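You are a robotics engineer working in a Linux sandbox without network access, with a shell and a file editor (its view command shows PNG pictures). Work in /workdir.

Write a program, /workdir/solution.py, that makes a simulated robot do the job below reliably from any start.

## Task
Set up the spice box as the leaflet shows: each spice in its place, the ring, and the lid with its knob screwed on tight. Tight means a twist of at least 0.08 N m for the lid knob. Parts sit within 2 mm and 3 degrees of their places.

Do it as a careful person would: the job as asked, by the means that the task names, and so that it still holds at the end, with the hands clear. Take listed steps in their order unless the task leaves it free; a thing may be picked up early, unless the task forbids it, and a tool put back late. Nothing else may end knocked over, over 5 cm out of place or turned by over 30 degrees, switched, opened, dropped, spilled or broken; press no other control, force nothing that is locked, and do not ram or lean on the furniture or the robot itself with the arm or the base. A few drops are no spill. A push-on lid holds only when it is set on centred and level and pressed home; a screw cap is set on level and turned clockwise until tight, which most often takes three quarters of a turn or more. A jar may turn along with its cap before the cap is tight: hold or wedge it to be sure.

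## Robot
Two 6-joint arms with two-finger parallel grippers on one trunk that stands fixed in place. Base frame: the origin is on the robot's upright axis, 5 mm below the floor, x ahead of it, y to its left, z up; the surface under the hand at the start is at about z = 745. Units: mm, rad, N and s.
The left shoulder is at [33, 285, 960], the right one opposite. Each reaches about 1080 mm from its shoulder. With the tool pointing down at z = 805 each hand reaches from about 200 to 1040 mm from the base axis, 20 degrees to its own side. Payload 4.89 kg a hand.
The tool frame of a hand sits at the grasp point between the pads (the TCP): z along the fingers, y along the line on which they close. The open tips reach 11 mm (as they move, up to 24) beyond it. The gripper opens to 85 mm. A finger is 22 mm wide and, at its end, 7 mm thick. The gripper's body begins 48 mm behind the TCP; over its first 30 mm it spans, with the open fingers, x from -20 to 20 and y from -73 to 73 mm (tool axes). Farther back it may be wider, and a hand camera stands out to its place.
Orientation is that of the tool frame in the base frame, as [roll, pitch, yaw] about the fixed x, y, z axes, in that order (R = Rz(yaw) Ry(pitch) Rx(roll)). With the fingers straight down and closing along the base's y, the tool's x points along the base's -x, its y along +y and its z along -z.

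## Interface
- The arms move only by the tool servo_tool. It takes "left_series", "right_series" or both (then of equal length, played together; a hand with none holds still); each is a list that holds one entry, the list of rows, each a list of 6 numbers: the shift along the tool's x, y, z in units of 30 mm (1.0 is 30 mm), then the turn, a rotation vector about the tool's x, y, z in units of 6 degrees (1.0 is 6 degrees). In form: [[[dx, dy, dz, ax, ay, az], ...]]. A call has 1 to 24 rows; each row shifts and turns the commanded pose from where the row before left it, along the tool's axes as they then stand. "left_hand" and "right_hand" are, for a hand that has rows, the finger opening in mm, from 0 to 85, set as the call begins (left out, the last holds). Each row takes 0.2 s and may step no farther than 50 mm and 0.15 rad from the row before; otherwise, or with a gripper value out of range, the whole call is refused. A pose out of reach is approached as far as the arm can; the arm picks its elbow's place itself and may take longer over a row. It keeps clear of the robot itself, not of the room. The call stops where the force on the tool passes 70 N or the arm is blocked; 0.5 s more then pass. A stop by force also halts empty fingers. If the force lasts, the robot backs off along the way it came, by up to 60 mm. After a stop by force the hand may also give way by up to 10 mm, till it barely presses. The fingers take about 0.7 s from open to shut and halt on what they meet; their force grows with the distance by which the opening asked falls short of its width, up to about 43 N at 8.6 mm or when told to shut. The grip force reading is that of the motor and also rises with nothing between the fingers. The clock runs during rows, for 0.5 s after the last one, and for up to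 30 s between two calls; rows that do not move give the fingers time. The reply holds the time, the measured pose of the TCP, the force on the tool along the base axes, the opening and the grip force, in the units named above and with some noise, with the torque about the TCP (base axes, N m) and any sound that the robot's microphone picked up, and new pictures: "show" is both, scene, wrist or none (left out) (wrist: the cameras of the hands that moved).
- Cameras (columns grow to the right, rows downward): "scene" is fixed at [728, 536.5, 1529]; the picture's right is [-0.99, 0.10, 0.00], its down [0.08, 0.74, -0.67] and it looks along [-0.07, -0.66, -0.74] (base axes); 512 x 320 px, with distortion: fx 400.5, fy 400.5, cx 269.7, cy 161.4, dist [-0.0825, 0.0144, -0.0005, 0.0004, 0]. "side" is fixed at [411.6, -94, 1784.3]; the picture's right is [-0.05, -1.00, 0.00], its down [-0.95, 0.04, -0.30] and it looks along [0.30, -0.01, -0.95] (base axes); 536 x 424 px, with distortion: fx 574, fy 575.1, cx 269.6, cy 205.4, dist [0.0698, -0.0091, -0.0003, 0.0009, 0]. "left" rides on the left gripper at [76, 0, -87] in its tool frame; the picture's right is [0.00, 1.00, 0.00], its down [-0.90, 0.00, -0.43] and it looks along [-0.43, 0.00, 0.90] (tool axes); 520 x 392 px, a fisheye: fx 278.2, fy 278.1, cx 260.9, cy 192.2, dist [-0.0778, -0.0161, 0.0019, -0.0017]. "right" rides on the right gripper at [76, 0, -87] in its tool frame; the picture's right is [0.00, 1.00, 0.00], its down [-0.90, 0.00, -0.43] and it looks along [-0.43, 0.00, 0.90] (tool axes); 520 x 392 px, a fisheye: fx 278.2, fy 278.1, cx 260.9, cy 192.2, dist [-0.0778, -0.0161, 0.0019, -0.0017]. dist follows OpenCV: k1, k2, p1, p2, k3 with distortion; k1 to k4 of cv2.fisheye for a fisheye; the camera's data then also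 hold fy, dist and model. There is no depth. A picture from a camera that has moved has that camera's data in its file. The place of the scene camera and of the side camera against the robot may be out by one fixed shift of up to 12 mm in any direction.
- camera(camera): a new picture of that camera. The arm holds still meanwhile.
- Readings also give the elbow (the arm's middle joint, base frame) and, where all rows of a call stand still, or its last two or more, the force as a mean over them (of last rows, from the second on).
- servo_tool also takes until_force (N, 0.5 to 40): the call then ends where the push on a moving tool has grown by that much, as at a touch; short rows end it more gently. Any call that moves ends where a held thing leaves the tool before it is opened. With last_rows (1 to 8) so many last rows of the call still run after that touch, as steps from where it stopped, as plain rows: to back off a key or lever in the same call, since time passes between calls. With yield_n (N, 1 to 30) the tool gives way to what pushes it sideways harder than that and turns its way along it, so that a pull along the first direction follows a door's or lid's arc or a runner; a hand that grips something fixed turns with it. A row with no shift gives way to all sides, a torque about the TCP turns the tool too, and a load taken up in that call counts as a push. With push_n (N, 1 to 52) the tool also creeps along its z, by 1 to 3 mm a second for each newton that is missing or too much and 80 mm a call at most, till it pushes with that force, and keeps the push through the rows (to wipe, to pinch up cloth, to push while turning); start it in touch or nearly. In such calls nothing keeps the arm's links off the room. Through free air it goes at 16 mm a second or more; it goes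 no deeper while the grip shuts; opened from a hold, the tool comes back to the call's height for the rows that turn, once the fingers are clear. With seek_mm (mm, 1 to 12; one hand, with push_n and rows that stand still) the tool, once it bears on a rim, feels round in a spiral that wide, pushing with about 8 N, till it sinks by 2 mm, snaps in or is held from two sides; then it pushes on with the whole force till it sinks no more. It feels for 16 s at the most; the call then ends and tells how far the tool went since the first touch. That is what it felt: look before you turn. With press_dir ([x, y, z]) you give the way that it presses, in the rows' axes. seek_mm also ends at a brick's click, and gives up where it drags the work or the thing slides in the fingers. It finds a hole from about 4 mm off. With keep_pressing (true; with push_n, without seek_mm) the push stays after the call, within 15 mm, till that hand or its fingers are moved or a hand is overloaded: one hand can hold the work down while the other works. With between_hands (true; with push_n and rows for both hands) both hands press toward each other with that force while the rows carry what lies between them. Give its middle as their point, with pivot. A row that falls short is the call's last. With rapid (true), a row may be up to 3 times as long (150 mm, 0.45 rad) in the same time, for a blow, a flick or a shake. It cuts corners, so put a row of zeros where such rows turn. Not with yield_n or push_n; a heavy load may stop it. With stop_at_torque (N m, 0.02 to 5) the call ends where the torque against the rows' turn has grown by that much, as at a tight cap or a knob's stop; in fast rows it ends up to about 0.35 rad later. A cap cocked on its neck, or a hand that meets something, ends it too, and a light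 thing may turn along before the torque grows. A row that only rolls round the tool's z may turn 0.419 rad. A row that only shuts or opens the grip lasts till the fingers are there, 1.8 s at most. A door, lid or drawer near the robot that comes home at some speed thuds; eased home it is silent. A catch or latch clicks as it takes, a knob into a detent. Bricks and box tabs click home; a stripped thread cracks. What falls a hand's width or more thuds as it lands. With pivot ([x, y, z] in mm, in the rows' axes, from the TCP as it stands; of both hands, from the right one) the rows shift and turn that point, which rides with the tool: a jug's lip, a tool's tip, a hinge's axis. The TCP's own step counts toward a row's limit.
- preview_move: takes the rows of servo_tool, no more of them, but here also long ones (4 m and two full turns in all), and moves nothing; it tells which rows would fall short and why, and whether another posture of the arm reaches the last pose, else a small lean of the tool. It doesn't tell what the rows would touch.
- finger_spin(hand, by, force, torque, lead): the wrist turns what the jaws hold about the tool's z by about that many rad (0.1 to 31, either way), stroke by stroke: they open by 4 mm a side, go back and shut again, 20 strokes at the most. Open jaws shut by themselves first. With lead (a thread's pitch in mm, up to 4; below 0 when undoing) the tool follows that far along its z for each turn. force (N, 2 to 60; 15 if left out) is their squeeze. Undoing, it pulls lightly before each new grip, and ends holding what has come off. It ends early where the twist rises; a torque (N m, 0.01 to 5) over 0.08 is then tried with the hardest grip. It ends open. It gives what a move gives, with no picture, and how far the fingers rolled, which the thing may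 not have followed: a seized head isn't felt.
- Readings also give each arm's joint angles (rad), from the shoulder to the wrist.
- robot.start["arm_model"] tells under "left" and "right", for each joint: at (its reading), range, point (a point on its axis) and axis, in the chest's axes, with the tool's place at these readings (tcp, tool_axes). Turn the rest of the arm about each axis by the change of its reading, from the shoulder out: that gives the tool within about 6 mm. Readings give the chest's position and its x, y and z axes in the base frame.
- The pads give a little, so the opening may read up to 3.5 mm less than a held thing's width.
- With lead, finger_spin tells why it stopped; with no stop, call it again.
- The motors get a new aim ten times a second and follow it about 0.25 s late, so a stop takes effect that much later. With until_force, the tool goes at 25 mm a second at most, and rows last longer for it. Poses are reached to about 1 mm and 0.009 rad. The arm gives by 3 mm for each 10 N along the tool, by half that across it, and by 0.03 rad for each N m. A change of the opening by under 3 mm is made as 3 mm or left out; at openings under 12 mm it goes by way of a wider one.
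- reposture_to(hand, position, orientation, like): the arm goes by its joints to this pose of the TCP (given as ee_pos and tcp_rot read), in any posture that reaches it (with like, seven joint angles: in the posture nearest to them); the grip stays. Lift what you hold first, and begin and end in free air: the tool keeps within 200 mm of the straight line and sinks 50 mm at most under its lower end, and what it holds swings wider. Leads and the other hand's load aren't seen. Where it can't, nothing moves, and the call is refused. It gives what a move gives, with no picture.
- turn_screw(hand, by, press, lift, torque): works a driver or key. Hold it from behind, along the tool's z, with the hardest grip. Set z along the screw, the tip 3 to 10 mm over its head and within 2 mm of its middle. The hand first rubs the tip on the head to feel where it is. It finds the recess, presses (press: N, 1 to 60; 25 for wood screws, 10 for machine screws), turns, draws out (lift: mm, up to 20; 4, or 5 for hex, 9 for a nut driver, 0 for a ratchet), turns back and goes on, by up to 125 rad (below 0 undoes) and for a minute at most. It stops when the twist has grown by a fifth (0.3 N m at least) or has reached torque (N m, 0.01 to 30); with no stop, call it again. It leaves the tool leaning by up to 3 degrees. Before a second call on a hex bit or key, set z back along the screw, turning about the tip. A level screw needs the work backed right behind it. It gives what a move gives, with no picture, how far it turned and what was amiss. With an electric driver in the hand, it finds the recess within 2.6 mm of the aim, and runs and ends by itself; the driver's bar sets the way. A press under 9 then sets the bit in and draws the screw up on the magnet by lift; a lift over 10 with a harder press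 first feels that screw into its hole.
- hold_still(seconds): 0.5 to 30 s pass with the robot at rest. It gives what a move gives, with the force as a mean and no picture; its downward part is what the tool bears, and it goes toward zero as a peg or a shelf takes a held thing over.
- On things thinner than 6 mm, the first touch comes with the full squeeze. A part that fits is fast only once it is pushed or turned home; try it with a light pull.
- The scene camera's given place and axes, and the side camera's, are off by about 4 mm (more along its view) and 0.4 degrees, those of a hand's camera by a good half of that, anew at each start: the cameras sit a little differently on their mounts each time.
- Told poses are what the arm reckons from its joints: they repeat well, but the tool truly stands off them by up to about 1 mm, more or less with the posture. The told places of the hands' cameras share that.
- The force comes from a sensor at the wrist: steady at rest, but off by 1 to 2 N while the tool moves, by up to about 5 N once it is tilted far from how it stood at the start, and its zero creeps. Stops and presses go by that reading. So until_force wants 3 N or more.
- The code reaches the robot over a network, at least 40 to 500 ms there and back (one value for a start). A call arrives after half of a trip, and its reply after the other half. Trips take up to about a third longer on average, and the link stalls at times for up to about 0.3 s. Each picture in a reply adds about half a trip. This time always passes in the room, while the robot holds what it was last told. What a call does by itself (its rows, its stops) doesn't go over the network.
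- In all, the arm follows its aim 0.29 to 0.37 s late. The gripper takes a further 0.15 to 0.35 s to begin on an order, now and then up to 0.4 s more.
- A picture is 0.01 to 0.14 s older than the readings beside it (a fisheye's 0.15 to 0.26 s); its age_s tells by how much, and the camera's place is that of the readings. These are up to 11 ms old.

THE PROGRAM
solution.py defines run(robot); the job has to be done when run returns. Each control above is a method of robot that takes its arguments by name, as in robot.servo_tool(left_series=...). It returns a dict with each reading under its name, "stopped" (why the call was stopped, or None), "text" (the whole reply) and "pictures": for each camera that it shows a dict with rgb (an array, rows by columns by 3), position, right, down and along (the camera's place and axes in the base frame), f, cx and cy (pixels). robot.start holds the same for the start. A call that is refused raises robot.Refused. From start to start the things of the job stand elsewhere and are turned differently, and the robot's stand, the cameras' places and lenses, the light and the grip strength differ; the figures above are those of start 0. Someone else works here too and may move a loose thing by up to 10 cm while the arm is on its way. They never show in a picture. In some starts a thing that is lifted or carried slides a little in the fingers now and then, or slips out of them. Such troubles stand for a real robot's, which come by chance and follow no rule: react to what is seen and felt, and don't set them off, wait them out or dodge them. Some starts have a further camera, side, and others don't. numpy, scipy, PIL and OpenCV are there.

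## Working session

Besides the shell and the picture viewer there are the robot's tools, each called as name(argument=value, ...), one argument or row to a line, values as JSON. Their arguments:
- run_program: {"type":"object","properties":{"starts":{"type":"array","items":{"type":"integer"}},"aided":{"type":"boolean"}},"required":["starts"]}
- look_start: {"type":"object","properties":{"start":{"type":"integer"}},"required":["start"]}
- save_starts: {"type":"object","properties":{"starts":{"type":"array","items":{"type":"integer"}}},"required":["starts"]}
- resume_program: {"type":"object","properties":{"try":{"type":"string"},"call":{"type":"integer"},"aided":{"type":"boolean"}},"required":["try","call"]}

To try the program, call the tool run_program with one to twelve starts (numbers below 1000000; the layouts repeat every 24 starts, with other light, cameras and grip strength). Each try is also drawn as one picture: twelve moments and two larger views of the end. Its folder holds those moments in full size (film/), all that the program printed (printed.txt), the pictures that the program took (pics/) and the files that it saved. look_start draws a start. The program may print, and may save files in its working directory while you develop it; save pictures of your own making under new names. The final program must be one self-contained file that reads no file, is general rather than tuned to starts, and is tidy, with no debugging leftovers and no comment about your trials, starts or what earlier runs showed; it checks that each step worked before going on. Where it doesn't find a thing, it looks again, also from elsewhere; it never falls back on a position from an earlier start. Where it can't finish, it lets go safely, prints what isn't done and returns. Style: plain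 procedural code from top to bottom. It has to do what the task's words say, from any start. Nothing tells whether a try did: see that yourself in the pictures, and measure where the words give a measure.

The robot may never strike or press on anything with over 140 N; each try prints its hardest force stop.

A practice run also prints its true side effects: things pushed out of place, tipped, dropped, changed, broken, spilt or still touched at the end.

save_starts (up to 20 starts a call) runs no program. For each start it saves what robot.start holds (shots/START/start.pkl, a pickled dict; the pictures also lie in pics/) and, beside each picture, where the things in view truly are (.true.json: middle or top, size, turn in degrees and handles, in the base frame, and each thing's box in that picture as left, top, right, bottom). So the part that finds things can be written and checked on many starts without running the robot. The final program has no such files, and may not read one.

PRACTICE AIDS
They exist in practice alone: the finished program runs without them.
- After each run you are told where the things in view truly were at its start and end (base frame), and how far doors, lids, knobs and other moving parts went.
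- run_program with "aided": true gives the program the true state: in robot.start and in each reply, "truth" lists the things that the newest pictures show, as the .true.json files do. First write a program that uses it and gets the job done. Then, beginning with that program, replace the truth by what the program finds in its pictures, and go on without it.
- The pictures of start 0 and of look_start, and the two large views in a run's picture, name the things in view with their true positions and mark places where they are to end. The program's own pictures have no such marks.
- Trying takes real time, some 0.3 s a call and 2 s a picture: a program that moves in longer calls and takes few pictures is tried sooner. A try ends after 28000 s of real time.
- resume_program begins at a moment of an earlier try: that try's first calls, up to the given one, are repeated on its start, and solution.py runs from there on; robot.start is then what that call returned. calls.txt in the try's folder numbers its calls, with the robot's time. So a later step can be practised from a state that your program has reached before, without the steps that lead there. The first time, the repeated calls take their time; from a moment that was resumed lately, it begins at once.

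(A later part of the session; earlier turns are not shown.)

View /workdir/dev/a.png

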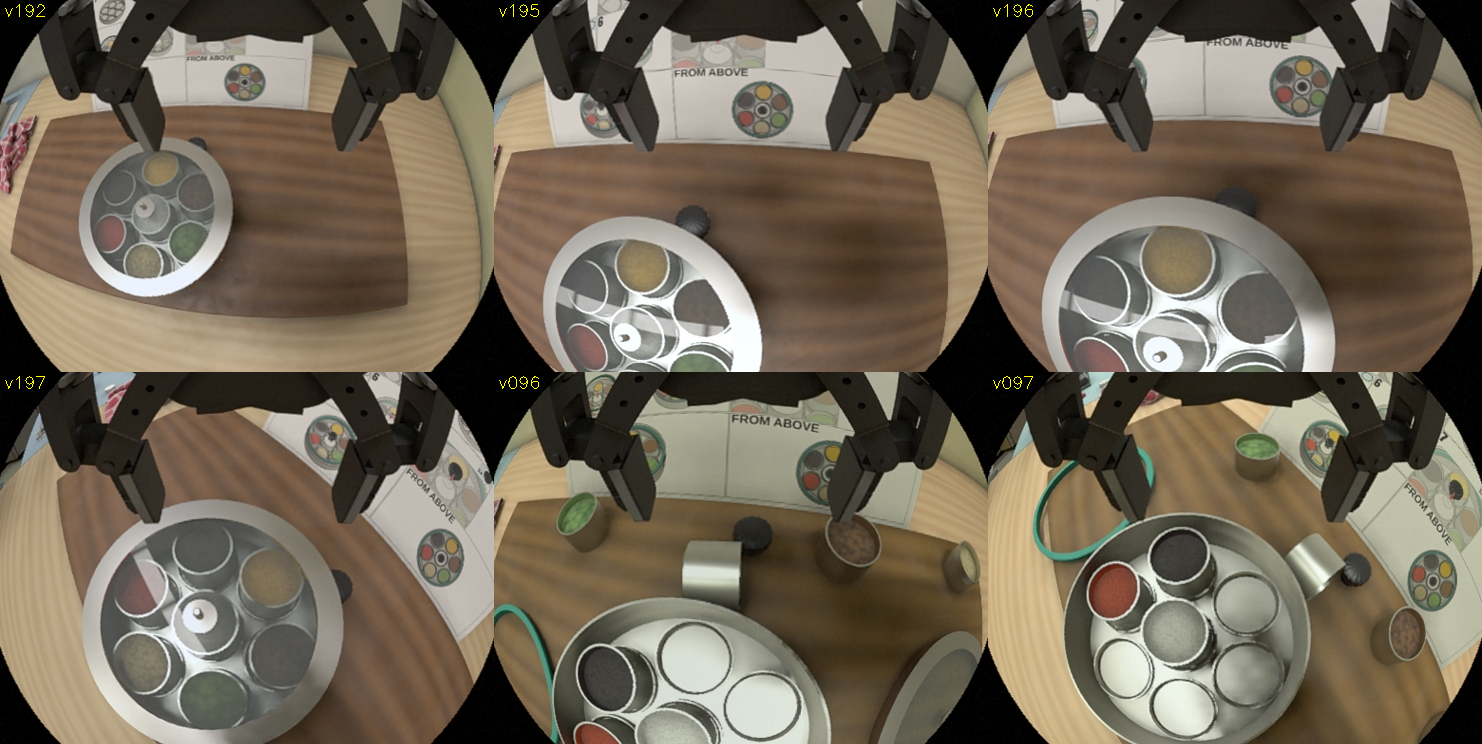

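```bash
cd /workdir && wc dev/main.py && sed -n 1,420p dev/main.py
```

```text
  995  6686 48570 dev/main.py
"""Sets up the spice box: the cups in their seats, then the ring, the lid and the knob, screwed tight.

Lengths are in mm. The pose of a part is six numbers: the middle of its top, its lean as a
rotation vector about x and y, and its turn about the vertical.
"""
from itertools import product

import cv2
import numpy as np
from scipy.ndimage import gaussian_filter1d
from scipy.optimize import least_squares, linear_sum_assignment
from scipy.spatial.transform import Rotation

UP = np.array([0.0, 0.0, 1.0])
DOWN = np.diag([-1.0, 1.0, -1.0])
LEVEL = (0.0, 0.0)
STILL = [0.0] * 6
SIDE = {'left': 1, 'right': -1}

# The leaflet's steps. A seat's angle is counted from the far side of the tin toward the robot's left.
SEATS = {'salt': None, 'chilli': 120, 'mustard': 60, 'turmeric': 0, 'clove': -60, 'cardamom': -120, 'coriander': 180}
STEPS = [*SEATS, 'ring', 'lid', 'knob']
SEAT_RADIUS = 64.0

# Log colours of the spices against their common mean: brightness, red over green, blue over green.
SPICE_COLOURS = np.array([[0.75, -0.21, 0.34], [-0.14, 0.71, 0.20], [-0.59, -0.13, 0.36], [0.14, 0.06, -0.81],
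                          [-0.33, 0.13, 0.11], [0.03, -0.48, -0.22], [0.15, -0.08, 0.01]])
COLOUR_SPREAD = np.array([0.15, 0.08, 0.22])

# Shape (outer, inner, height) and likely lean of each kind of part. Grip: width, depth of the fingertips
# under the top, distance from the middle, openings for the approach and for letting go.
# Place: the part it goes on, how far over that part's top, and how much higher it may be let go.
PARTS = {
    'tin': dict(outer=98.0, inner=95.5, height=52.0, lean=0.004),
    'cup': dict(outer=26.0, inner=0.0, height=38.0, lean=0.12, width=52.0, depth=17.0, aside=0.0,
                openings=(72, 66, 60), release=58, base='tin', rise=-10.0, early=7.5),
    'ring': dict(outer=98.0, inner=89.5, height=12.0, lean=0.03, width=8.5, depth=9.0, aside=93.7,
                 openings=(24, 18), release=18, base='tin', rise=5.0, early=9.5),
    'lid': dict(outer=101.5, inner=0.0, height=19.0, lean=0.03, width=6.0, depth=-3.5, aside=0.0,
                openings=(24,), release=24, base='ring', rise=3.0, early=5.0),
    'knob': dict(outer=16.0, inner=0.0, height=27.0, lean=0.0, width=31.5, depth=18.0, aside=0.0,
                 openings=(54, 44), release=44, base='lid', rise=31.7, early=4.0),
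}
PAD = 7.0  # from the fingertips back to where they pinch
FALLEN_HEIGHTS = np.array([17, 29, 42, 56, 70])  # of a small part's middle over the board
CARRY_HEIGHT = 125.0  # of the TCP over the board
TIGHT = 0.16  # N m, twice what is asked, to be clear of the sensor's noise

# Where a point of an outline shows: all round, on the near or the far side as seen from over the top,
# where its wall faces the camera, or where its wall is seen edge-on.
ALL, NEAR, FAR, WALL, FLANK = 0, 1, -1, 2, 3

# Colour weights under which the inside of an edge is the brighter side.
STEEL = np.array([-0.2, 0.2, 1.0])
TEAL = np.array([-1.0, 0.6, 0.4])
BLACK = np.array([-1.0, 0.0, 0.6])
LIT = np.array([0.5, 0.5, 0.5])

S = {}


# ---- Geometry ----

def turn(vector):
    return Rotation.from_rotvec(vector).as_matrix()


def spoke(angle):
    return np.array([np.cos(angle), np.sin(angle), 0.0])


def tilt(pose):
    return turn([pose[3], pose[4], 0.0])


def toppled(pose):
    return np.hypot(pose[3], pose[4]) > 0.55


def attitudes(poses):
    zero = np.zeros(len(poses))
    return turn(np.c_[poses[:, 3:5], zero]) @ turn(np.c_[zero, zero, poses[:, 5]])


def folded(angle):
    """The direction of a line, within a quarter turn of zero."""
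    return (angle + np.pi / 2) % np.pi - np.pi / 2


def swing(start, end):
    """The rotation vector of the shortest turn from one unit vector to another."""
    axis = np.cross(start, end)
    return axis * np.arctan2(np.linalg.norm(axis), np.dot(start, end)) / (np.linalg.norm(axis) + 1e-12)


def circle(radius, height, count, tint=LIT, side=ALL, centre=(0.0, 0.0)):
    """Outline points: place, outward direction, where they show, and tint."""
    a = (np.arange(count) + 0.5) * 2 * np.pi / count
    out = np.c_[np.cos(a), np.sin(a), 0 * a]
    return np.c_[radius * out + [*centre, height], out, np.full(count, side), np.tile(tint, (count, 1))].astype(np.float32)


# Sparse outlines for finding upright and toppled parts, and dense ones for measuring.
SKETCH = {
    'tin': np.vstack([circle(97, 0, 40), circle(96, -48.5, 16, side=FAR)]),
    'cup': np.vstack([circle(25.2, 0, 24), circle(25.6, -37.5, 12, side=NEAR)]),
    'ring': np.vstack([circle(97.8, 0, 28), circle(89.5, 0, 28)]),
    'lid': np.vstack([circle(101.6, 0, 28), circle(81.5, 0, 28), circle(12, 2, 8)]),
    'knob': np.vstack([circle(16, -4, 20, side=FAR), circle(15.7, -13, 20, side=NEAR)]),
}
TOPPLED = {
    'cup': np.vstack([circle(26, z, 20, side=WALL) for z in (0, -38)]
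                     + [circle(26, z, 16, side=FLANK) for z in (-6, -15, -23, -32)]),
    'knob': np.vstack([circle(14.5, -2, 20, side=FAR), circle(15.7, -13, 10, side=NEAR), circle(9, -27, 12, side=NEAR)]
                      + [circle(r, z, 16, side=FLANK) for r, z in ((16, -7), (16, -11), (9, -20), (9, -24))]),
}
OUTLINE = {
    'tin': np.vstack([circle(98.1, 0, 120, STEEL), circle(95.7, 0, 120, -STEEL)]),
    'cup': np.vstack([circle(26.2, 0, 60, STEEL), circle(24.0, 0, 60, -STEEL)]),
    'ring': np.vstack([circle(97.8, 0, 100, TEAL, FAR), circle(89.5, 0, 100, -TEAL, NEAR),
                       circle(97.8, 0, 100, LIT, NEAR), circle(89.5, 0, 100, -LIT, FAR)]),
    'lid': np.vstack([circle(101.6, 0, 100, STEEL), circle(81.5, 0, 100, -STEEL), circle(12.1, 2, 32, STEEL)]),
    'knob': np.vstack([circle(16.2, -4, 60, BLACK, FAR), circle(15.9, -13, 60, BLACK, NEAR)]),
}


def kind_of(name):
    return 'cup' if name in SEATS else name


def flipped(kind, pose):
    """The pose of a part that fills the same room with its ends swapped."""
    axis = tilt(pose)[:, 2]
    return np.r_[pose[:3] - PARTS[kind]['height'] * axis, swing(UP, [1e-3, 0, 0] - axis)]


def seat_offset(name):
    return np.zeros(3) if SEATS.get(name) is None else SEAT_RADIUS * spoke(np.radians(SEATS[name]))


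def place_of(name):
    """The pose that a part is to end in."""
    part = PARTS[kind_of(name)]
    base = S['things'][part['base']]
    return np.r_[base[:3] + attitudes(base[None])[0] @ (seat_offset(name) + part['rise'] * UP), base[3:]]


def on_board(x, y, z=0.0):
    """A point given from where the tin first stood on the board: x toward the leaflet, y to the left."""
    return S['board'][0] + turn(S['board'][1] * UP) @ [x, y, z]


def board_coordinates(points):
    return ((points - S['board'][0]) @ turn(S['board'][1] * UP)).T


def over_tin(poses, margin=0.0):
    return np.linalg.norm(poses[..., :2] - S['things']['tin'][:2], axis=-1) < PARTS['tin']['outer'] + margin


def tip_reach(opening):
    """How far the fingertips stand out beyond the TCP."""
    return np.sqrt(57.5 ** 2 - (opening / 2 - 5.7) ** 2) - 33


def bearing(hand, point):
    return np.arctan2(point[1] - 420 * SIDE[hand], point[0] - 60)


def reachable(hand, tcp, tool):
    wrist = tcp - 242 * tool[:, 2] - [60, 420 * SIDE[hand], 960]
    out = np.sqrt(max(wrist[0] ** 2 + wrist[1] ** 2 - 134 ** 2, 1.0))
    lean = np.arctan2(tool[:, 2] @ spoke(np.arctan2(wrist[1], wrist[0])), -tool[2, 2])
    return np.hypot(out - 100 * np.cos(lean), wrist[2] - 100 * np.sin(lean)) < 797


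def gripper_points(tcp, tool, opening):
    """The corners of the fingers, their links, the camera and the wrist."""
    t, y = tip_reach(opening), opening / 2
    corners = [(11, y, t), (0, y, t), (11, y + 8, t), (8, y + 13, t - 2), (0, y + 13, t - 2), (8, y + 15, t - 25),
               (20, y + 18, t - 38), (14, y + 38, t - 44)]
    points = [(a * x, b * y, z) for x, y, z in corners for a in (1, -1) for b in (1, -1)]
    points += [(x, y, z) for x, z in ((60, -62), (100, -70)) for y in (-25, 0, 25)]
    points += [(x, y, z) for x in (-45, 45) for y in (-45, 45) for z in (-130, -290)]
    return tcp + np.array(points) @ tool.T


def leaflet_gap(points):
    """How far each point keeps from the leaflet, which leans on its stand behind the board."""
    x, y, z = board_coordinates(points)
    return np.max([0.89 * (217 + 0.5 * z - x), np.abs(y) - 210, z - 270], axis=0)


def clearance(points, name, middle):
    """How far the points keep from the leaflet and all parts but the named one, whose middle is given."""
    gap = leaflet_gap(points).min()
    for other, pose in S['things'].items():
        if other != name:
            part = PARTS[kind_of(other)]
            r = np.hypot(*(points[:, :2] - pose[:2]).T)
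            inside = np.hypot(*(middle[:2] - pose[:2])) < part['inner']
            beside = part['inner'] - r if inside else r - part['outer']
            gap = min(gap, np.maximum(beside, points[:, 2] - pose[2]).min())
    return gap


def possible(poses, name):
    """Those poses of a cup or the knob that are by the board and not in the floor, the leaflet or another cup."""
    part, axes = PARTS[kind_of(name)], attitudes(poses)[:, :, 2]
    middles = poses[:, :3] - part['height'] / 2 * axes
    x, y, z = board_coordinates(middles)
    lowest = z - part['height'] / 2 * np.abs(axes[:, 2]) - part['outer'] * np.hypot(axes[:, 0], axes[:, 1])
    free = (np.abs(x - 60) < 240) & (np.abs(y) < 430) & (lowest > np.where(over_tin(middles), -4, -19))
    for cup in set(SEATS) & set(S['things']) - {name} if name in STEPS else ():
        free &= np.linalg.norm(middles - S['things'][cup][:3] + 19 * UP, axis=1) > 33
    return poses[free & (leaflet_gap(middles) > 12)]


# ---- Pictures ----

def pixels(view, q):
    """Picture coordinates of points that are given in the camera's axes."""
    r = np.hypot(q[..., 0], q[..., 1]) + 1e-6
    t = np.minimum(np.arctan2(r, q[..., 2]), 1.4)
    t2, k = t * t, view['dist']
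    s = t * (1 + t2 * (k[0] + t2 * (k[1] + t2 * (k[2] + t2 * k[3])))) / r
    return view['f'] * s * q[..., 0] + view['cx'], view['fy'] * s * q[..., 1] + view['cy']


def project(view, points):
    return pixels(view, (points - view['position']) @ view['axes'])


def sample(image, u, v):
    flat = np.zeros((2, -(-u.size // 1024) * 1024), np.float32)
    flat[0, :u.size], flat[1, :u.size] = u.ravel(), v.ravel()
    out = cv2.remap(image, flat[0].reshape(-1, 1024), flat[1].reshape(-1, 1024), cv2.INTER_LINEAR)
    return out.reshape(flat.shape[1], -1)[:u.size].reshape(*u.shape, -1)


def blank(view, points):
    """Marks what lies behind a body as not in free view."""
    hull = cv2.convexHull(np.stack(project(view, points), -1).round().astype(np.int32))
    cv2.fillConvexPoly(view['free'], hull, 0)
    view['edges'].clear()


def blank_part(view, kind, pose):
    part = PARTS[kind]
    radii = (part['outer'], 81.5 if kind == 'lid' else part['inner'])
    rings = np.array([circle(r, z, 24)[:, :3] for r in radii for z in (0, -part['height'])]) @ tilt(pose).T + pose[:3]
    for k in range(24):
        blank(view, rings[:, [k - 1, k]].reshape(-1, 3))


def remounted(view, mount):
    """The view with the camera shifted and turned on its mount, in the tool's axes."""
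    return dict(view, position=view['position'] + view['tool'] @ mount[:3], axes=turn(view['tool'] @ mount[3:]) @ view['axes'])


def make_view(picture, tcp, tool, opening, mount):
    """A hand camera's picture with its lens, its place and a mask of what the gripper hides."""
    u, _, v = np.linalg.svd(np.array([picture['right'], picture['down'], picture['along']], float).T)
    view = {key: float(picture[key]) for key in ('f', 'fy', 'cx', 'cy')}
    view.update(dist=[float(k) for k in picture['dist']], rgb=np.asarray(picture['rgb'], np.float32),
                position=np.array(picture['position'], float), axes=u @ v, tool=tool, edges={})
    view = remounted(view, mount)
    rows, columns = np.indices(view['rgb'].shape[:2])
    view['free'] = (np.hypot(columns - view['cx'], rows - view['cy']) < 0.93 * view['f']).astype(np.uint8)
    t, y = tip_reach(opening), opening / 2
    blocks = [(11, [(y - 1, t), (y + 8, t), (y + 8, t - 38), (y - 1, t - 38)]),
              (8, [(y + 6, t - 1), (y + 13, t - 2), (y + 16, t - 38), (y + 6, t - 38)]),
              (20, [(y + 1, t - 49), (y + 8, t - 38), (y + 18, t - 38), (y + 20, t - 48), (20, -90), (6, -90)]),
              (14, [(y + 12, t - 38), (y + 38, t - 44), (y + 40, t - 54), (y / 4 + 62, -85), (20, -90)]),
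              (20, [(0, -48), (22, -48), (40, -80), (0, -80)])]
    for half, profile in blocks:
        corners = np.array(profile, float)
        corners = np.vstack([corners + (np.roll(corners, -1, 0) - corners) * k / 4 for k in range(4)])
        for side in (1, -1):
            blank(view, tcp + np.array([[x, side * a, b] for x in (-half, half) for a, b in corners]) @ tool.T)
    return view


def edge_field(view, blur):
    """For each pixel the direction of its edge as a doubled angle, scaled by local contrast, and the mask."""
    if blur not in view['edges']:
        free = cv2.erode(view['free'], np.ones((7, 7), np.uint8), borderValue=0).astype(np.float32)
        image = cv2.GaussianBlur(np.log(view['rgb'] + 25), (0, 0), 0.7)
        grey = image.mean(2, keepdims=True)
        image = np.dstack([grey, cv2.GaussianBlur(image - grey, (0, 0), 0.8)])
        gx, gy = cv2.Scharr(image, -1, 1, 0) / 32, cv2.Scharr(image, -1, 0, 1) / 32
        size = np.sqrt((gx * gx + gy * gy).sum(2)) + 1e-6
        scale = free / (size * (cv2.GaussianBlur(size, (0, 0), 4) + 0.006))
        field = np.dstack([(gx * gx - gy * gy).sum(2) * scale, 2 * (gx * gy).sum(2) * scale])
        grain = cv2.GaussianBlur(field, (0, 0), 8)
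        view['edges'][blur] = np.dstack([cv2.GaussianBlur(field, (0, 0), blur) - grain, free])
    return view['edges'][blur]


def draw(view, outline, poses):
    """The pixels and outward normals of an outline at each pose, and which points face the camera."""
    same = np.ptp(poses[:, 3:], axis=0).max() == 0
    basis = (attitudes(poses[:1] if same else poses).transpose(0, 2, 1) @ view['axes']).astype(np.float32)
    origin = ((poses[:, None, :3] - view['position']) @ view['axes']).astype(np.float32)
    side = outline[:, 6]
    along = np.where(side[:, None] == FLANK, np.float32(UP), outline[:, [4, 3, 5]] * np.float32([-1, 1, 0]))
    q = outline[:, :3] @ basis + origin
    u, v = pixels(view, q)
    u2, v2 = pixels(view, q + 0.2 * along @ basis)
    length = np.hypot(u2 - u, v2 - v) + 1e-9
    distance = np.linalg.norm(origin, axis=2)
    steep = -(origin * basis[:, None, 2]).sum(2) / distance
    away = (q * (outline[:, 3:6] @ basis)).sum(2) / distance
    facing = np.select([side == FLANK, side == WALL], [away ** 2 < 0.038 * (1 - steep ** 2), away < 0], away * steep * side <= 0)
    return u, v, (v - v2) / length, (u2 - u) / length, facing & ((steep > 0.42) | (FLANK in side))


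def support(views, outline, poses, blur=1.2):
    """For each pose, how well edges run along the outline: about 0.5 for a true one and under 0.2 by chance."""
    total, shown = np.zeros(len(poses)), np.zeros(len(poses))
    for view in views:
        u, v, nu, nv, facing = draw(view, outline, poses)
        field = sample(edge_field(view, blur), u, v)
        seen = facing & (field[..., 2] > 0.99)
        total += (np.tanh(field[..., 0] * (nu * nu - nv * nv) + field[..., 1] * 2 * nu * nv) * seen).sum(1)
        shown += seen.sum(1)
    return total / (shown + np.select([outline[:, 6] == ALL, outline[:, 6] == FLANK], [0.5, 0.06], 0.25).sum())


def grid(centre, span, step, heights, lean=(0.0, 0.0)):
    xs, ys = (c + np.arange(-s, s + 0.1, step) for c, s in zip(centre, span))
    return np.stack(np.meshgrid(xs, ys, heights, lean[0], lean[1], 0.0), -1).reshape(-1, 6)


def peaks(views, outline, poses, blur, count, apart):
    """The best supported poses that lie apart from each other."""
    score = np.zeros(len(poses))
    for i in range(0, len(poses), 4000):
        score[i:i + 4000] = support(views, outline, poses[i:i + 4000], blur)
    found = []
    while len(found) < count and score.max(initial=0) > 0:
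        found.append(poses[score.argmax()])
        score[np.hypot(*(poses[:, :2] - found[-1][:2]).T) < apart] = 0
    return found


def climb(views, outline, pose, spread):
    """Seeks the best supported pose near the given one by ever closer random samples."""
    rng = np.random.default_rng(0)
    best, cover = np.array(pose, float)[None], np.diag(np.square(spread))
    for blur in (2.5, 2.5, 2.5, 1.2, 1.2, 1.2, 1.2, 1.2):
        poses = np.vstack([best, rng.multivariate_normal(best[:3].mean(0), cover, 300)])
        remoteness = np.square((poses - pose) / np.maximum(spread, 1e-4)).sum(1)
        best = poses[np.argsort(0.004 * remoteness - support(views, outline, poses, blur))[:20]]
        cover = 0.15 * cover + np.cov(best.T)
    return best[0]


def trace(view, outline, pose, window):
    """Finds the edge next to each point of an outline; gives the points, edge pixels, normals and weights."""
    u, v, nu, nv, facing = (a[0][:, None] for a in draw(view, outline, pose[None]))
    offsets = np.arange(-2 * window - 2, 2 * window + 2.01, 0.1)
    profile = sum(sample(view['rgb'], u + nu * offsets - nv * k, v + nv * offsets + nu * k) for k in range(-2, 3))
    level = (profile * outline[:, None, 7:10]).sum(2) / (profile.mean((1, 2))[:, None] + 100)
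    fall = -10 * gaussian_filter1d(level, 6, axis=1, order=1, mode='nearest')
    peak = (fall > np.roll(fall, 1, 1)) & (fall >= np.roll(fall, -1, 1)) & (np.abs(offsets) <= 2 * window)
    worth = peak * fall / (np.abs(fall) + 0.05) * np.exp(-0.5 * (offsets / window) ** 2)
    shift = offsets[worth.argmax(1)][:, None]
    free = sample(view['free'], u + nu * (shift + [-3, 0, 3]), v + nv * (shift + [-3, 0, 3]))[..., 0].all(1)
    good = (worth.max(1) > 0.1) & free & facing[:, 0]
    return outline[good, :3], np.c_[u + nu * shift, v + nv * shift][good], np.c_[nu, nv][good], np.sqrt(worth.max(1)[good])


def misfit(view, marks, pose):
    points, spots, normals, weights = marks
    drawn = np.stack(project(view, pose[:3] + points @ attitudes(pose[None])[0].T), -1)
    return ((drawn - spots) * normals).sum(1) * weights


def fit(views, kind, guess, shift=4.0, lean=None, least=0.21):
    """The pose of a part near a guess, fitted to its edges, or None unless every view bears it out."""
    lean = PARTS[kind]['lean'] if lean is None else lean
    spread = np.array([shift, shift, shift, lean, lean, 0.0])
    start, x = climb(views, SKETCH[kind], guess, spread), np.zeros(6)
    for window in (2.5, 1.5, 1.5):
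        marks = [trace(view, OUTLINE[kind], start + x * spread, window) for view in views]
        x = least_squares(lambda x: np.concatenate([misfit(v, m, start + x * spread) for v, m in zip(views, marks)] + [x]),
                          x, loss='cauchy', f_scale=window / 3, max_nfev=12).x
    pose = start + x * spread
    return pose if min(support([view], SKETCH[kind], pose[None])[0] for view in views) > least else None


def search(views, kind, grids, count=1):
    """The likeliest poses of parts of one kind from grids of poses, best first."""
    outline, part = SKETCH[kind], PARTS[kind]

    def best(poses, blur, count, apart):
        poses = np.reshape(poses, (-1, 6))
        return peaks(views, outline, possible(poses, kind) if kind in TOPPLED else poses, blur, count, apart)

    poses = best([pose for poses in grids for pose in best(poses, 2.5, count + 5, 25)], 2.5, 2 * count + 4, 12)
    poses = [climb(views, outline, pose, [3, 3, 4, part['lean'], part['lean'], 0]) for pose in poses]
    return best(poses, 1.2, count, 1.5 * part['outer'])


def search_toppled(views, name, middles):
    """The pose of a toppled cup or knob from a grid of places for its middle, or None."""
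    kind = kind_of(name)
    outline, height = TOPPLED[kind], PARTS[kind]['height']
    poses = []
    for lean, heading in product((0.8, 1.2, 1.57) if kind == 'cup' else (1.1, 1.57, 2.1, 2.9), np.arange(0, 6.2, 0.45)):
        lying = np.r_[height / 2 * turn(lean * spoke(heading))[:, 2], lean * spoke(heading)]
        poses += peaks(views, outline, possible(middles + lying, name), 2.5, 3, 25)
    poses = sorted(poses, key=lambda pose: -support(views, outline, pose[None], 2.5)[0])[:20]
    poses = np.reshape([climb(views, outline, pose, [4, 4, 5, 0.2, 0.2, 0]) for pose in poses], (-1, 6))
    poses = [pose for pose in possible(poses, name) if toppled(pose)]
    scores = [support(views, outline, pose[None])[0] for pose in poses]
    if max(scores, default=0) < (0.39 if kind == 'cup' else 0.45):
        return None
    pose = poses[np.argmax(scores)]
```

```bash
cd /workdir && sed -n 420,800p dev/main.py
```

```text
    pose = poses[np.argmax(scores)]
    ends = np.array([pose, flipped(kind, pose)])
    # A cup's open end shows the far side of its rim and the edge of its filling; an unseen end is likelier than a plain one.
    mouth = support(views, np.vstack([circle(24, -1, 24, side=FAR), circle(24, -10, 24, side=FAR)]), ends)
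    return ends[np.where(mouth == 0, 0.08, mouth).argmax() if kind == 'cup' else 0]


def check_upright(views, kind, pose):
    """Gives back the upright pose of a cup or the knob, turned over if it stands on its head, or None if it lies."""
    if kind == 'cup':
        # A cup's bottom is evenly bright, its filling grows darker toward the wall.
        rings = np.array([circle(r, 0, 36)[:, :3] for r in (10, 15, 19, 22)]) @ tilt(pose).T + pose[:3]
        shades = np.mean([np.log(sample(view['rgb'], *project(view, rings)) + 8).mean(1) for view in views], axis=0)
        return pose if np.ptp(shades, axis=0).max() > 0.13 else flipped(kind, pose)
    hole = grid(pose, (2, 2), 1, pose[2] + np.arange(11, 18))
    if support(views, circle(3.2, 0, 16), hole).max() > 0.4:
        return flipped(kind, hole.mean(0))
    lying = search_toppled(views, kind, grid(pose, (8, 8), 4, pose[2] - np.array([6, 12])))
    if lying is not None and support(views, TOPPLED[kind], lying[None])[0] > support(views, SKETCH[kind], pose[None])[0] + 0.09:
        return None
    return pose


def tin_turn(views, tin, before, widest):
    """How the tin is turned, from the rings of its empty seats and the rims of the cups in the others."""
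    outline = []
    for name in SEATS:
        edges = [(25.2, -10)] if name in S['done'] else [(26, -47.7), (30, -47)]
        outline += [circle(r, z, 32, centre=seat_offset(name)[:2]) for r, z in edges]
    for span, step in ((widest, 1.5), (2, 0.1)):
        change = np.arange(-span, span + 0.01, step)
        poses = np.tile(tin, (len(change), 1))
        poses[:, 5] = before + np.radians(change)
        before = poses[np.argmax(support(views, np.vstack(outline), poses, 2.0) - 0.0003 * np.abs(change)), 5]
    return before


def spice_colour(views, pose):
    """The log colour of what fills a cup, mostly from the views that look steeply into it."""
    disc = np.vstack([circle(r, -5, 12)[:, :3] for r in (4, 9, 14)]) @ tilt(pose).T + pose[:3]
    colours, weights = [], []
    for view in views:
        u, v = project(view, disc)
        free = sample(view['free'], u, v)[:, 0] > 0
        ray = view['position'] - pose[:3]
        colours.append(np.log(np.median(sample(view['rgb'], u, v)[free | ~free.any()], axis=0) + 8))
        weights.append(1e-9 + free.mean() ** 2 * max(ray @ tilt(pose)[:, 2] / np.linalg.norm(ray) - 0.45, 0) ** 2)
    r, g, b = np.average(colours, axis=0, weights=weights)
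    return [(r + g + b) / 3, r - g, b - g]


def name_cups(views, poses):
    """Matches cups to spices by colour, allowing for the camera's own cast, and by where each last stood."""
    colours = np.array([spice_colour(views, pose) for pose in poses])
    score = support(views, SKETCH['cup'], poses)
    stayed = np.transpose([np.linalg.norm((poses - S['things'].get(name, np.inf))[:, :3], axis=1) < 15 for name in SEATS])
    cast = S.get('cast', colours[:len(SEATS)].mean(0))
    for _ in range(3):
        cost = np.square((colours[:, None] - cast - SPICE_COLOURS) / COLOUR_SPREAD).sum(2)
        gain = np.maximum(200 * (score[:, None] - 0.38) + 12 * stayed - np.minimum(cost, 22), 0)
        pairs = [pair for pair in zip(*linear_sum_assignment(-gain)) if gain[pair] > 0]
        if len(pairs) > 4:
            cast = S['cast'] = np.mean([colours[cup] - SPICE_COLOURS[spice] for cup, spice in pairs], axis=0)
    return {STEPS[spice]: poses[cup] for cup, spice in pairs}


# ---- Moving ----

def measured(hand):
    reading = S['reading']
    return np.array(reading[hand + '_ee_pos'], float), Rotation.from_euler('xyz', reading[hand + '_tcp_rot']).as_matrix()


def servo(hand, rows, opening=None, **options):
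    """Plays any number of rows; gives the reason if they were stopped or refused."""
    if opening is not None:
        options[hand + '_hand'] = float(opening)
    for i in range(0, len(rows), 24):
        try:
            S['reading'] = S['robot'].servo_tool(**{hand + '_series': [rows[i:i + 24]]}, **options)
        except S['robot'].Refused as refusal:
            return f'refused: {refusal}'
        if S['reading']['stopped']:
            break
    return S['reading']['stopped']


def move(hand, legs, opening=None, rest=0, **options):
    """Goes along straight legs, each a TCP, an attitude and a step length; gives the reason if it was stopped."""
    tcp, tool = S['aim'].pop(hand, None) or measured(hand)
    rows = []
    for goal, attitude, step in legs:
        spin = Rotation.from_matrix(tool.T @ attitude).as_rotvec()
        count = int(np.ceil(max(np.linalg.norm(goal - tcp) / step, np.linalg.norm(spin) / 0.145, 0.01)))
        for k in range(count):
            shift = (tool @ turn(spin * k / count)).T @ (goal - tcp) / count
            rows.append([*map(float, shift / 30), *map(float, np.degrees(spin / count) / 6)])
        tcp, tool = goal, attitude
    stopped = servo(hand, rows + [STILL] * rest, opening, **options)
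    reached, attitude = measured(hand)
    if not stopped and np.linalg.norm(reached - tcp) < 3:
        # The arm keeps its own aim between calls; mixing in the reading stops the two from drifting apart.
        S['aim'][hand] = (tcp + 0.4 * (reached - tcp), tool @ turn(0.4 * Rotation.from_matrix(tool.T @ attitude).as_rotvec()))
    return stopped


def travel(hand, goal, attitude, opening=None):
    """Goes to a pose in free air, rising first if the hand is low."""
    tcp, tool = measured(hand)
    if S['board'] and tcp[2] < on_board(0, 0, CARRY_HEIGHT - 20)[2]:
        move(hand, [(np.r_[tcp[:2], on_board(0, 0, CARRY_HEIGHT)[2]], tool, 15)])
    if not S['held'] or holding():
        move(hand, [(goal, attitude, 30 if S['held'] else 48)], opening, rest=2)


def feel(hand, goal, tool, gentle, beyond=0.0):
    """Goes down to a pose until it touches, slowly over the last stretch; gives the height left to go."""
    tcp = measured(hand)[0]
    way = (goal - tcp) / np.linalg.norm(goal - tcp)
    move(hand, [(goal - gentle * way, tool, 25), (goal + beyond * way, tool, 2)], until_force=4.5)
    return measured(hand)[0][2] - goal[2]


def park(hand):
    if hand not in S['parked']:
        travel(hand, np.array([450.0, 430.0 * SIDE[hand], 1050.0]), DOWN)
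        S['parked'].add(hand)


def take_view(hand):
    picture = S['robot'].camera(camera=hand)['pictures'][hand]
    return make_view(picture, *measured(hand), S['reading'][hand + '_opening'], S['mount'].get(hand, np.zeros(6)))


def look_at(hand, target, distance, yaw, lean=0.0, aside=0.0):
    """Takes a view with the open hand pointing at a target, leaning outward as far as its reach needs."""
    park('left' if hand == 'right' else 'right')
    S['parked'].discard(hand)
    for extra in np.radians(np.arange(0, 50, 2)):
        tool = turn(extra * np.cross(spoke(bearing(hand, target)), UP)) @ turn(yaw * UP) @ DOWN @ turn([0, -lean, 0])
        tcp = target - tool @ [0, aside, distance]
        if reachable(hand, tcp, tool):
            break
    while S['board'] and leaflet_gap(gripper_points(tcp, tool, 85)).min() < 20:
        tcp = tcp + [-9, 0, 4]
    travel(hand, tcp, tool, 85)
    return take_view(hand)


# ---- Finding the parts ----

def calibrate(hand, name):
    """Finds how a hand's camera sits on its mount by looking at one part from five sides; gives the views."""
    kind, pose = kind_of(name), S['things'][name]
    yaw = 0.5 * bearing(hand, pose)
    views = [look_at(hand, pose[:3], distance, yaw + roll, lean)
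             for distance, roll, lean in ((110, 1.3, 0), (165, 0, -0.2), (85, 0, 0), (140, 0, 0.26), (110, -1.3, 0))]
    singles = [fit([view], kind, pose, 6.0) for view in views]
    pairs = [(view, trace(view, OUTLINE[kind], single, 1.5)) for view, single in zip(views, singles) if single is not None]
    if len(pairs) < 4:
        return None
    slack = np.array([3, 3, 3, 0.005, 0.005, 0.005, 9, 9, 9, 0.1, 0.1, 0])

    def residuals(x):
        mount, change = np.split(x * slack, 2)
        return np.concatenate([misfit(remounted(view, mount), marks, pose + change) for view, marks in pairs] + [2 * x])

    x = least_squares(residuals, np.zeros(12), loss='soft_l1', f_scale=0.5).x
    mount, change = np.split(x * slack, 2)
    if max(np.median(np.abs(misfit(remounted(view, mount), marks, pose + change))) for view, marks in pairs) > 1:
        return None
    S['mount'][hand], S['things'][name] = mount, pose + change
    return [remounted(view, mount) for view, _ in pairs]


def find_tin():
    """Finds the tin, and by it the board; the nearer hand becomes the one that sets the parts in."""
    for hand, x in (('right', 700), ('left', 700), ('right', 600), ('left', 800)):
        targets = [np.array([x, y * SIDE[hand], 780.0]) for y in (360, 130, -100)]
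        views = [look_at(hand, target, 220, 0.5 * bearing(hand, target)) for target in targets]
        for tin in search(views, 'tin', [grid(targets[1], (280, 420), 8, np.arange(775, 840, 8))]):
            S['things']['tin'], S['worker'] = tin, 'left' if tin[1] > 50 else 'right'
            views = support(views, SKETCH['tin'], tin[None])[0] > 0.3 and calibrate(S['worker'], 'tin')
            if views:
                tin = S['things']['tin']
                tin[5] = tin_turn(views, tin, 0.0, 30)
                S['board'] = (tin[:3] - PARTS['tin']['height'] * UP, tin[5])
                return True
    return False


def update_base(views, name, pose):
    """Notes a new pose of the tin, or of the ring or lid on it, for the tin and all that sits in it."""
    things = S['things']
    shift = np.r_[pose[:2] - things[name][:2], 0, 0, 0, 0]
    moved = np.linalg.norm(shift) > 3
    if name == 'tin':
        things['tin'] = np.r_[pose[:5], tin_turn(views, pose, things['tin'][5], 180 if moved else 3)]
        things.update({cup: place_of(cup) for cup in SEATS if cup in S['done']})
    elif moved:
        things.update({other: things[other] + shift for other in ['tin', *S['done']]})


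def seated(name, slack=1.0):
    """Whether a part lies in its place; what it can have shifted unseen, or is hard to measure, gets more room."""
    across, height, lean = {'cup': (2.2, 1.8, 3.0), 'ring': (6, 1.8, 1.0), 'lid': (6, 2.5, 1.5), 'knob': (4, 5.5, 9)}[kind_of(name)]
    error = (S['things'][name] - place_of(name)) / slack
    return np.hypot(*error[:2]) < across and abs(error[2]) < height and np.degrees(np.hypot(*error[3:5])) < lean


def survey(again=0, wanted=None):
    """Looks along the board, each time from slightly other places; notes and gives the parts that stand in view."""
    hand, things, done = S['worker'], S['things'], S['done']
    views = []
    for k, y in enumerate(np.linspace(-360, 360, 7) * SIDE[hand]):
        target = on_board(130 if (k + again) % 2 == 0 else -20, y + 30 * (again % 3 - 1) * bool(again), 30)
        views.append(look_at(hand, target, 210, 0.6 * bearing(hand, target)))
    level = S['board'][0][2]

    def find(kind, step, shapes, least, count=1):
        grids = [grid(on_board(60, 0), (300, 480), step, [level + height], lean) for height, lean in shapes]
        return [pose for pose in search(views, kind, grids, count) if support(views, SKETCH[kind], pose[None])[0] > least]

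    def leaning(height, lean):
        return [(height, lean * spoke(k * np.pi / 2)) for k in range(4)]

    found = {}
    base = 'lid' if 'lid' in done else 'ring' if 'ring' in done else 'tin'
    for pose in find(base, 7, [(things[base][2] - level, LEVEL)], 0.36):
        update_base(views, base, pose)
    if base == 'tin':
        cups = find('cup', 5, [(40, LEVEL), (29, LEVEL), (79, LEVEL)] + leaning(33, 0.33) + leaning(48, 0.33) * bool(again), 0.34, 9)
        found = name_cups(views, np.array(cups)) if cups else {}
        things.update(found)
        done.difference_update([name for name in found if not seated(name, 4)])
    for kind, step, heights, least in (('ring', 7, (12, 3, 60), 0.36), ('lid', 7, (19, 10, 65), 0.36), ('knob', 4, (25, 90), 0.43)):
        shapes = [(height, LEVEL) for height in heights] + leaning(40, 0.3) * (kind == wanted != 'knob')
        for pose in find(kind, step, shapes, least) if kind not in done else ():
            things[kind] = found[kind] = pose
    return views, found


def look_for(name, last, again):
    """Seeks a part that has gone: upright anywhere, or else toppled, ever farther from where it last was."""
    views, found = survey(again, name)
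    if kind_of(name) in TOPPLED and (name not in found or again % 2 == 0):
        span = min(80 * 2 ** (again - 1), 600)
        pose = search_toppled(views, name, grid(last, (span, span), 6, S['board'][0][2] + FALLEN_HEIGHTS))
        if pose is not None or name not in found:
            S['things'][name] = last if pose is None else pose


def inspect_toppled(hand, name, views):
    """The pose of a part that has fallen near its last known place, seen also from the sides and its ends, or None."""
    kind, pose = kind_of(name), S['things'][name]
    views = views + [look_at(hand, pose[:3], 120, 0.5 * bearing(hand, pose) + roll, aside=aside) for roll, aside in ((0.9, -80), (-0.9, 80))]
    pose = search_toppled(views, name, grid(pose, (70, 70), 4, S['board'][0][2] + FALLEN_HEIGHTS))
    if pose is not None:
        middle = pose[:3] - PARTS[kind]['height'] / 2 * tilt(pose)[:, 2]
        ends = [look_at(hand, middle, 100, folded(np.arctan2(pose[4], pose[3])), aside=aside) for aside in (140, -140)]
        pose = search_toppled(views + ends, name, grid(middle, (16, 16), 4, middle[2] + np.array([-8, 0, 8])))
    return pose


def inspect(hand, name, fallen=False):
    """Measures a part from close by; with a cup in the tin also the tin, with the knob on the lid also the lid."""
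    things, kind = S['things'], kind_of(name)
    if hand not in S['mount'] and not toppled(things[name]):
        calibrate(hand, name)
    yaw = 0.5 * bearing(hand, things[name])
    views = [look_at(hand, things[name][:3], 135, yaw, aside=45), look_at(hand, things[name][:3], 95, yaw)]
    pose = None if toppled(things[name]) else fit(views, kind, things[name], least=0.3 if kind == 'knob' else 0.21)
    if pose is not None and kind in TOPPLED:
        pose = check_upright(views, kind, pose)
    if pose is None and fallen and kind in TOPPLED:
        pose = inspect_toppled(hand, name, views)
    if pose is None:
        return False
    if kind in ('cup', 'knob') and over_tin(pose):
        base = fit(views, PARTS[kind]['base'], things[PARTS[kind]['base']], least=0.18)
        if base is None:
            return False
        update_base(views, PARTS[kind]['base'], base)
    things[name] = pose
    return True


# ---- Taking and setting down ----

def seat_approach(name):
    """The tool's yaw that puts the fingers either side of a cup along the tin's wall, and their outward shift."""
    if SEATS.get(name) is None:
        return None, 0.0
    angle = S['things']['tin'][5] + np.radians(SEATS[name])
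    yaw = folded(angle)
    return yaw, -4.0 * np.cos(angle - yaw)


def plan_grasp(hand, name):
    """The grasp with the least lean and the most room; a direct one serves to set the part in its place."""
    part, pose, tin = PARTS[kind_of(name)], S['things'][name], S['things']['tin']
    best = dict(cost=np.inf, hand=hand)
    reference = folded(3 * tin[5]) / 3
    depth = 0.4 * part['height'] if toppled(pose) else part['depth'] - PAD
    leans = range(-180, 180, 6) if toppled(pose) else range(0, 46, 3)
    for yaw, aside, lean in product(reference + np.radians(np.arange(-90, 91, 10)), {part['aside'], -part['aside']}, leans):
        upright = tilt(pose) @ turn(yaw * UP) @ DOWN
        tool = upright @ turn([0, -np.radians(lean), 0])
        direct = hand == S['worker'] and abs(lean) <= 3 and not toppled(pose)
        pinch = pose[:3] + upright @ [seat_approach(name)[1] * direct, aside, depth]
        if name == 'ring' and over_tin(pinch, 10):
            pinch[2] = max(pinch[2], min(tin[2] + PAD + 0.8, pinch[2] + 5.5))
        tcp = pinch - (tip_reach(part['width']) - PAD) * tool[:, 2]
        effort = abs(lean) + 30 * (not direct) + 90 * abs(tool[2, 1]) + 3 * abs(yaw - reference) - 0.01 * SIDE[hand] * tcp[1] * bool(aside)
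        steep = -tool[2, 2] > (0.89 if abs(upright[2, 2]) < 0.85 else 0.7) and tool[1, 1] > -0.6
        if effort < best['cost'] and steep and reachable(hand, tcp, tool) and reachable(hand, tcp - 70 * tool[:, 2], tool):
            for opening in part['openings']:
                gap = clearance(gripper_points(tcp, tool, opening), name, pose)
                cost = effort + 2 * max(8 - gap, 0) + 20 * max(1 - gap, 0) + 0.3 * (part['openings'][0] - opening)
                if cost < best['cost']:
                    best = dict(cost=cost, hand=hand, tcp=tcp, tool=tool, yaw=yaw, opening=opening, direct=direct)
    return best


def note_held(hand, name, pose):
    """Keeps where a held part's top and axis lie in the tool's axes."""
    tcp, tool = measured(hand)
    S['held'] = dict(hand=hand, name=name, offset=(pose[:3] - tcp) @ tool, axis=tilt(pose)[:, 2] @ tool)


def holding():
    held = S['held']
    return -3.8 < S['reading'][held['hand'] + '_opening'] - PARTS[kind_of(held['name'])]['width'] < 2.5


def let_go(hand, opening):
    """Opens the fingers a little and draws them up and away."""
    servo(hand, [STILL] * 2, opening)
    S['held'] = None
    S['aim'].pop(hand, None)
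    tcp, tool = measured(hand)
    move(hand, [(tcp - 30 * tool[:, 2], tool, 8), (tcp - 30 * tool[:, 2] + 45 * UP, tool, 25)])


def grasp(name, plan):
    hand, tcp, tool, part = plan['hand'], plan['tcp'], plan['tool'], PARTS[kind_of(name)]
    travel(hand, tcp - tool[:, 2] * max(on_board(0, 0, 105)[2] - tcp[2], 45), tool, plan['opening'])
    left = feel(hand, tcp, tool, 6)
    if S['reading']['stopped']:
        move(hand, [(measured(hand)[0] + UP, tool, 2)])
    if left < 3:
        servo(hand, [STILL] * 2, max(part['width'] - 12, 0))
        note_held(hand, name, S['things'][name])
        S['held']['offset'][1] = np.copysign(part['aside'], S['held']['offset'][1])
        if holding():
            return True
    let_go(hand, plan['opening'])
    return False


def see_held():
    """Measures how the part lies in the fingers now; gives the view with that part masked out."""
    held = S['held']
    hand, kind = held['hand'], kind_of(held['name'])
    view = take_view(hand)
    tcp, tool = measured(hand)
    pose = np.r_[tcp + tool @ held['offset'], swing(UP, tool @ held['axis'])]
    slides = grid((0, 0), (12, 0), 1.0, np.arange(-4, 14))
    poses = pose + np.c_[slides[:, :3] @ tool.T, slides[:, 3:]]
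    likeliest = poses[np.argmax(support([view], SKETCH[kind], poses) - 0.005 * np.linalg.norm(slides, axis=1))]
    seen = None if toppled(pose) else fit([view], kind, likeliest, 1.5, min(PARTS[kind]['lean'], 0.04), 0.15)
    if seen is not None:
        # A small change is mostly the error of the one view, a large one a slide in the fingers.
        change = np.linalg.norm((seen - pose)[:3]) + PARTS[kind]['outer'] * np.linalg.norm((seen - pose)[3:])
        pose = pose + (seen - pose) * np.interp(change, [2.5, 4.0], [0.25, 1.0])
        note_held(hand, held['name'], pose)
    blank_part(view, kind, pose)
    return view


def hand_pose(place, yaw):
```

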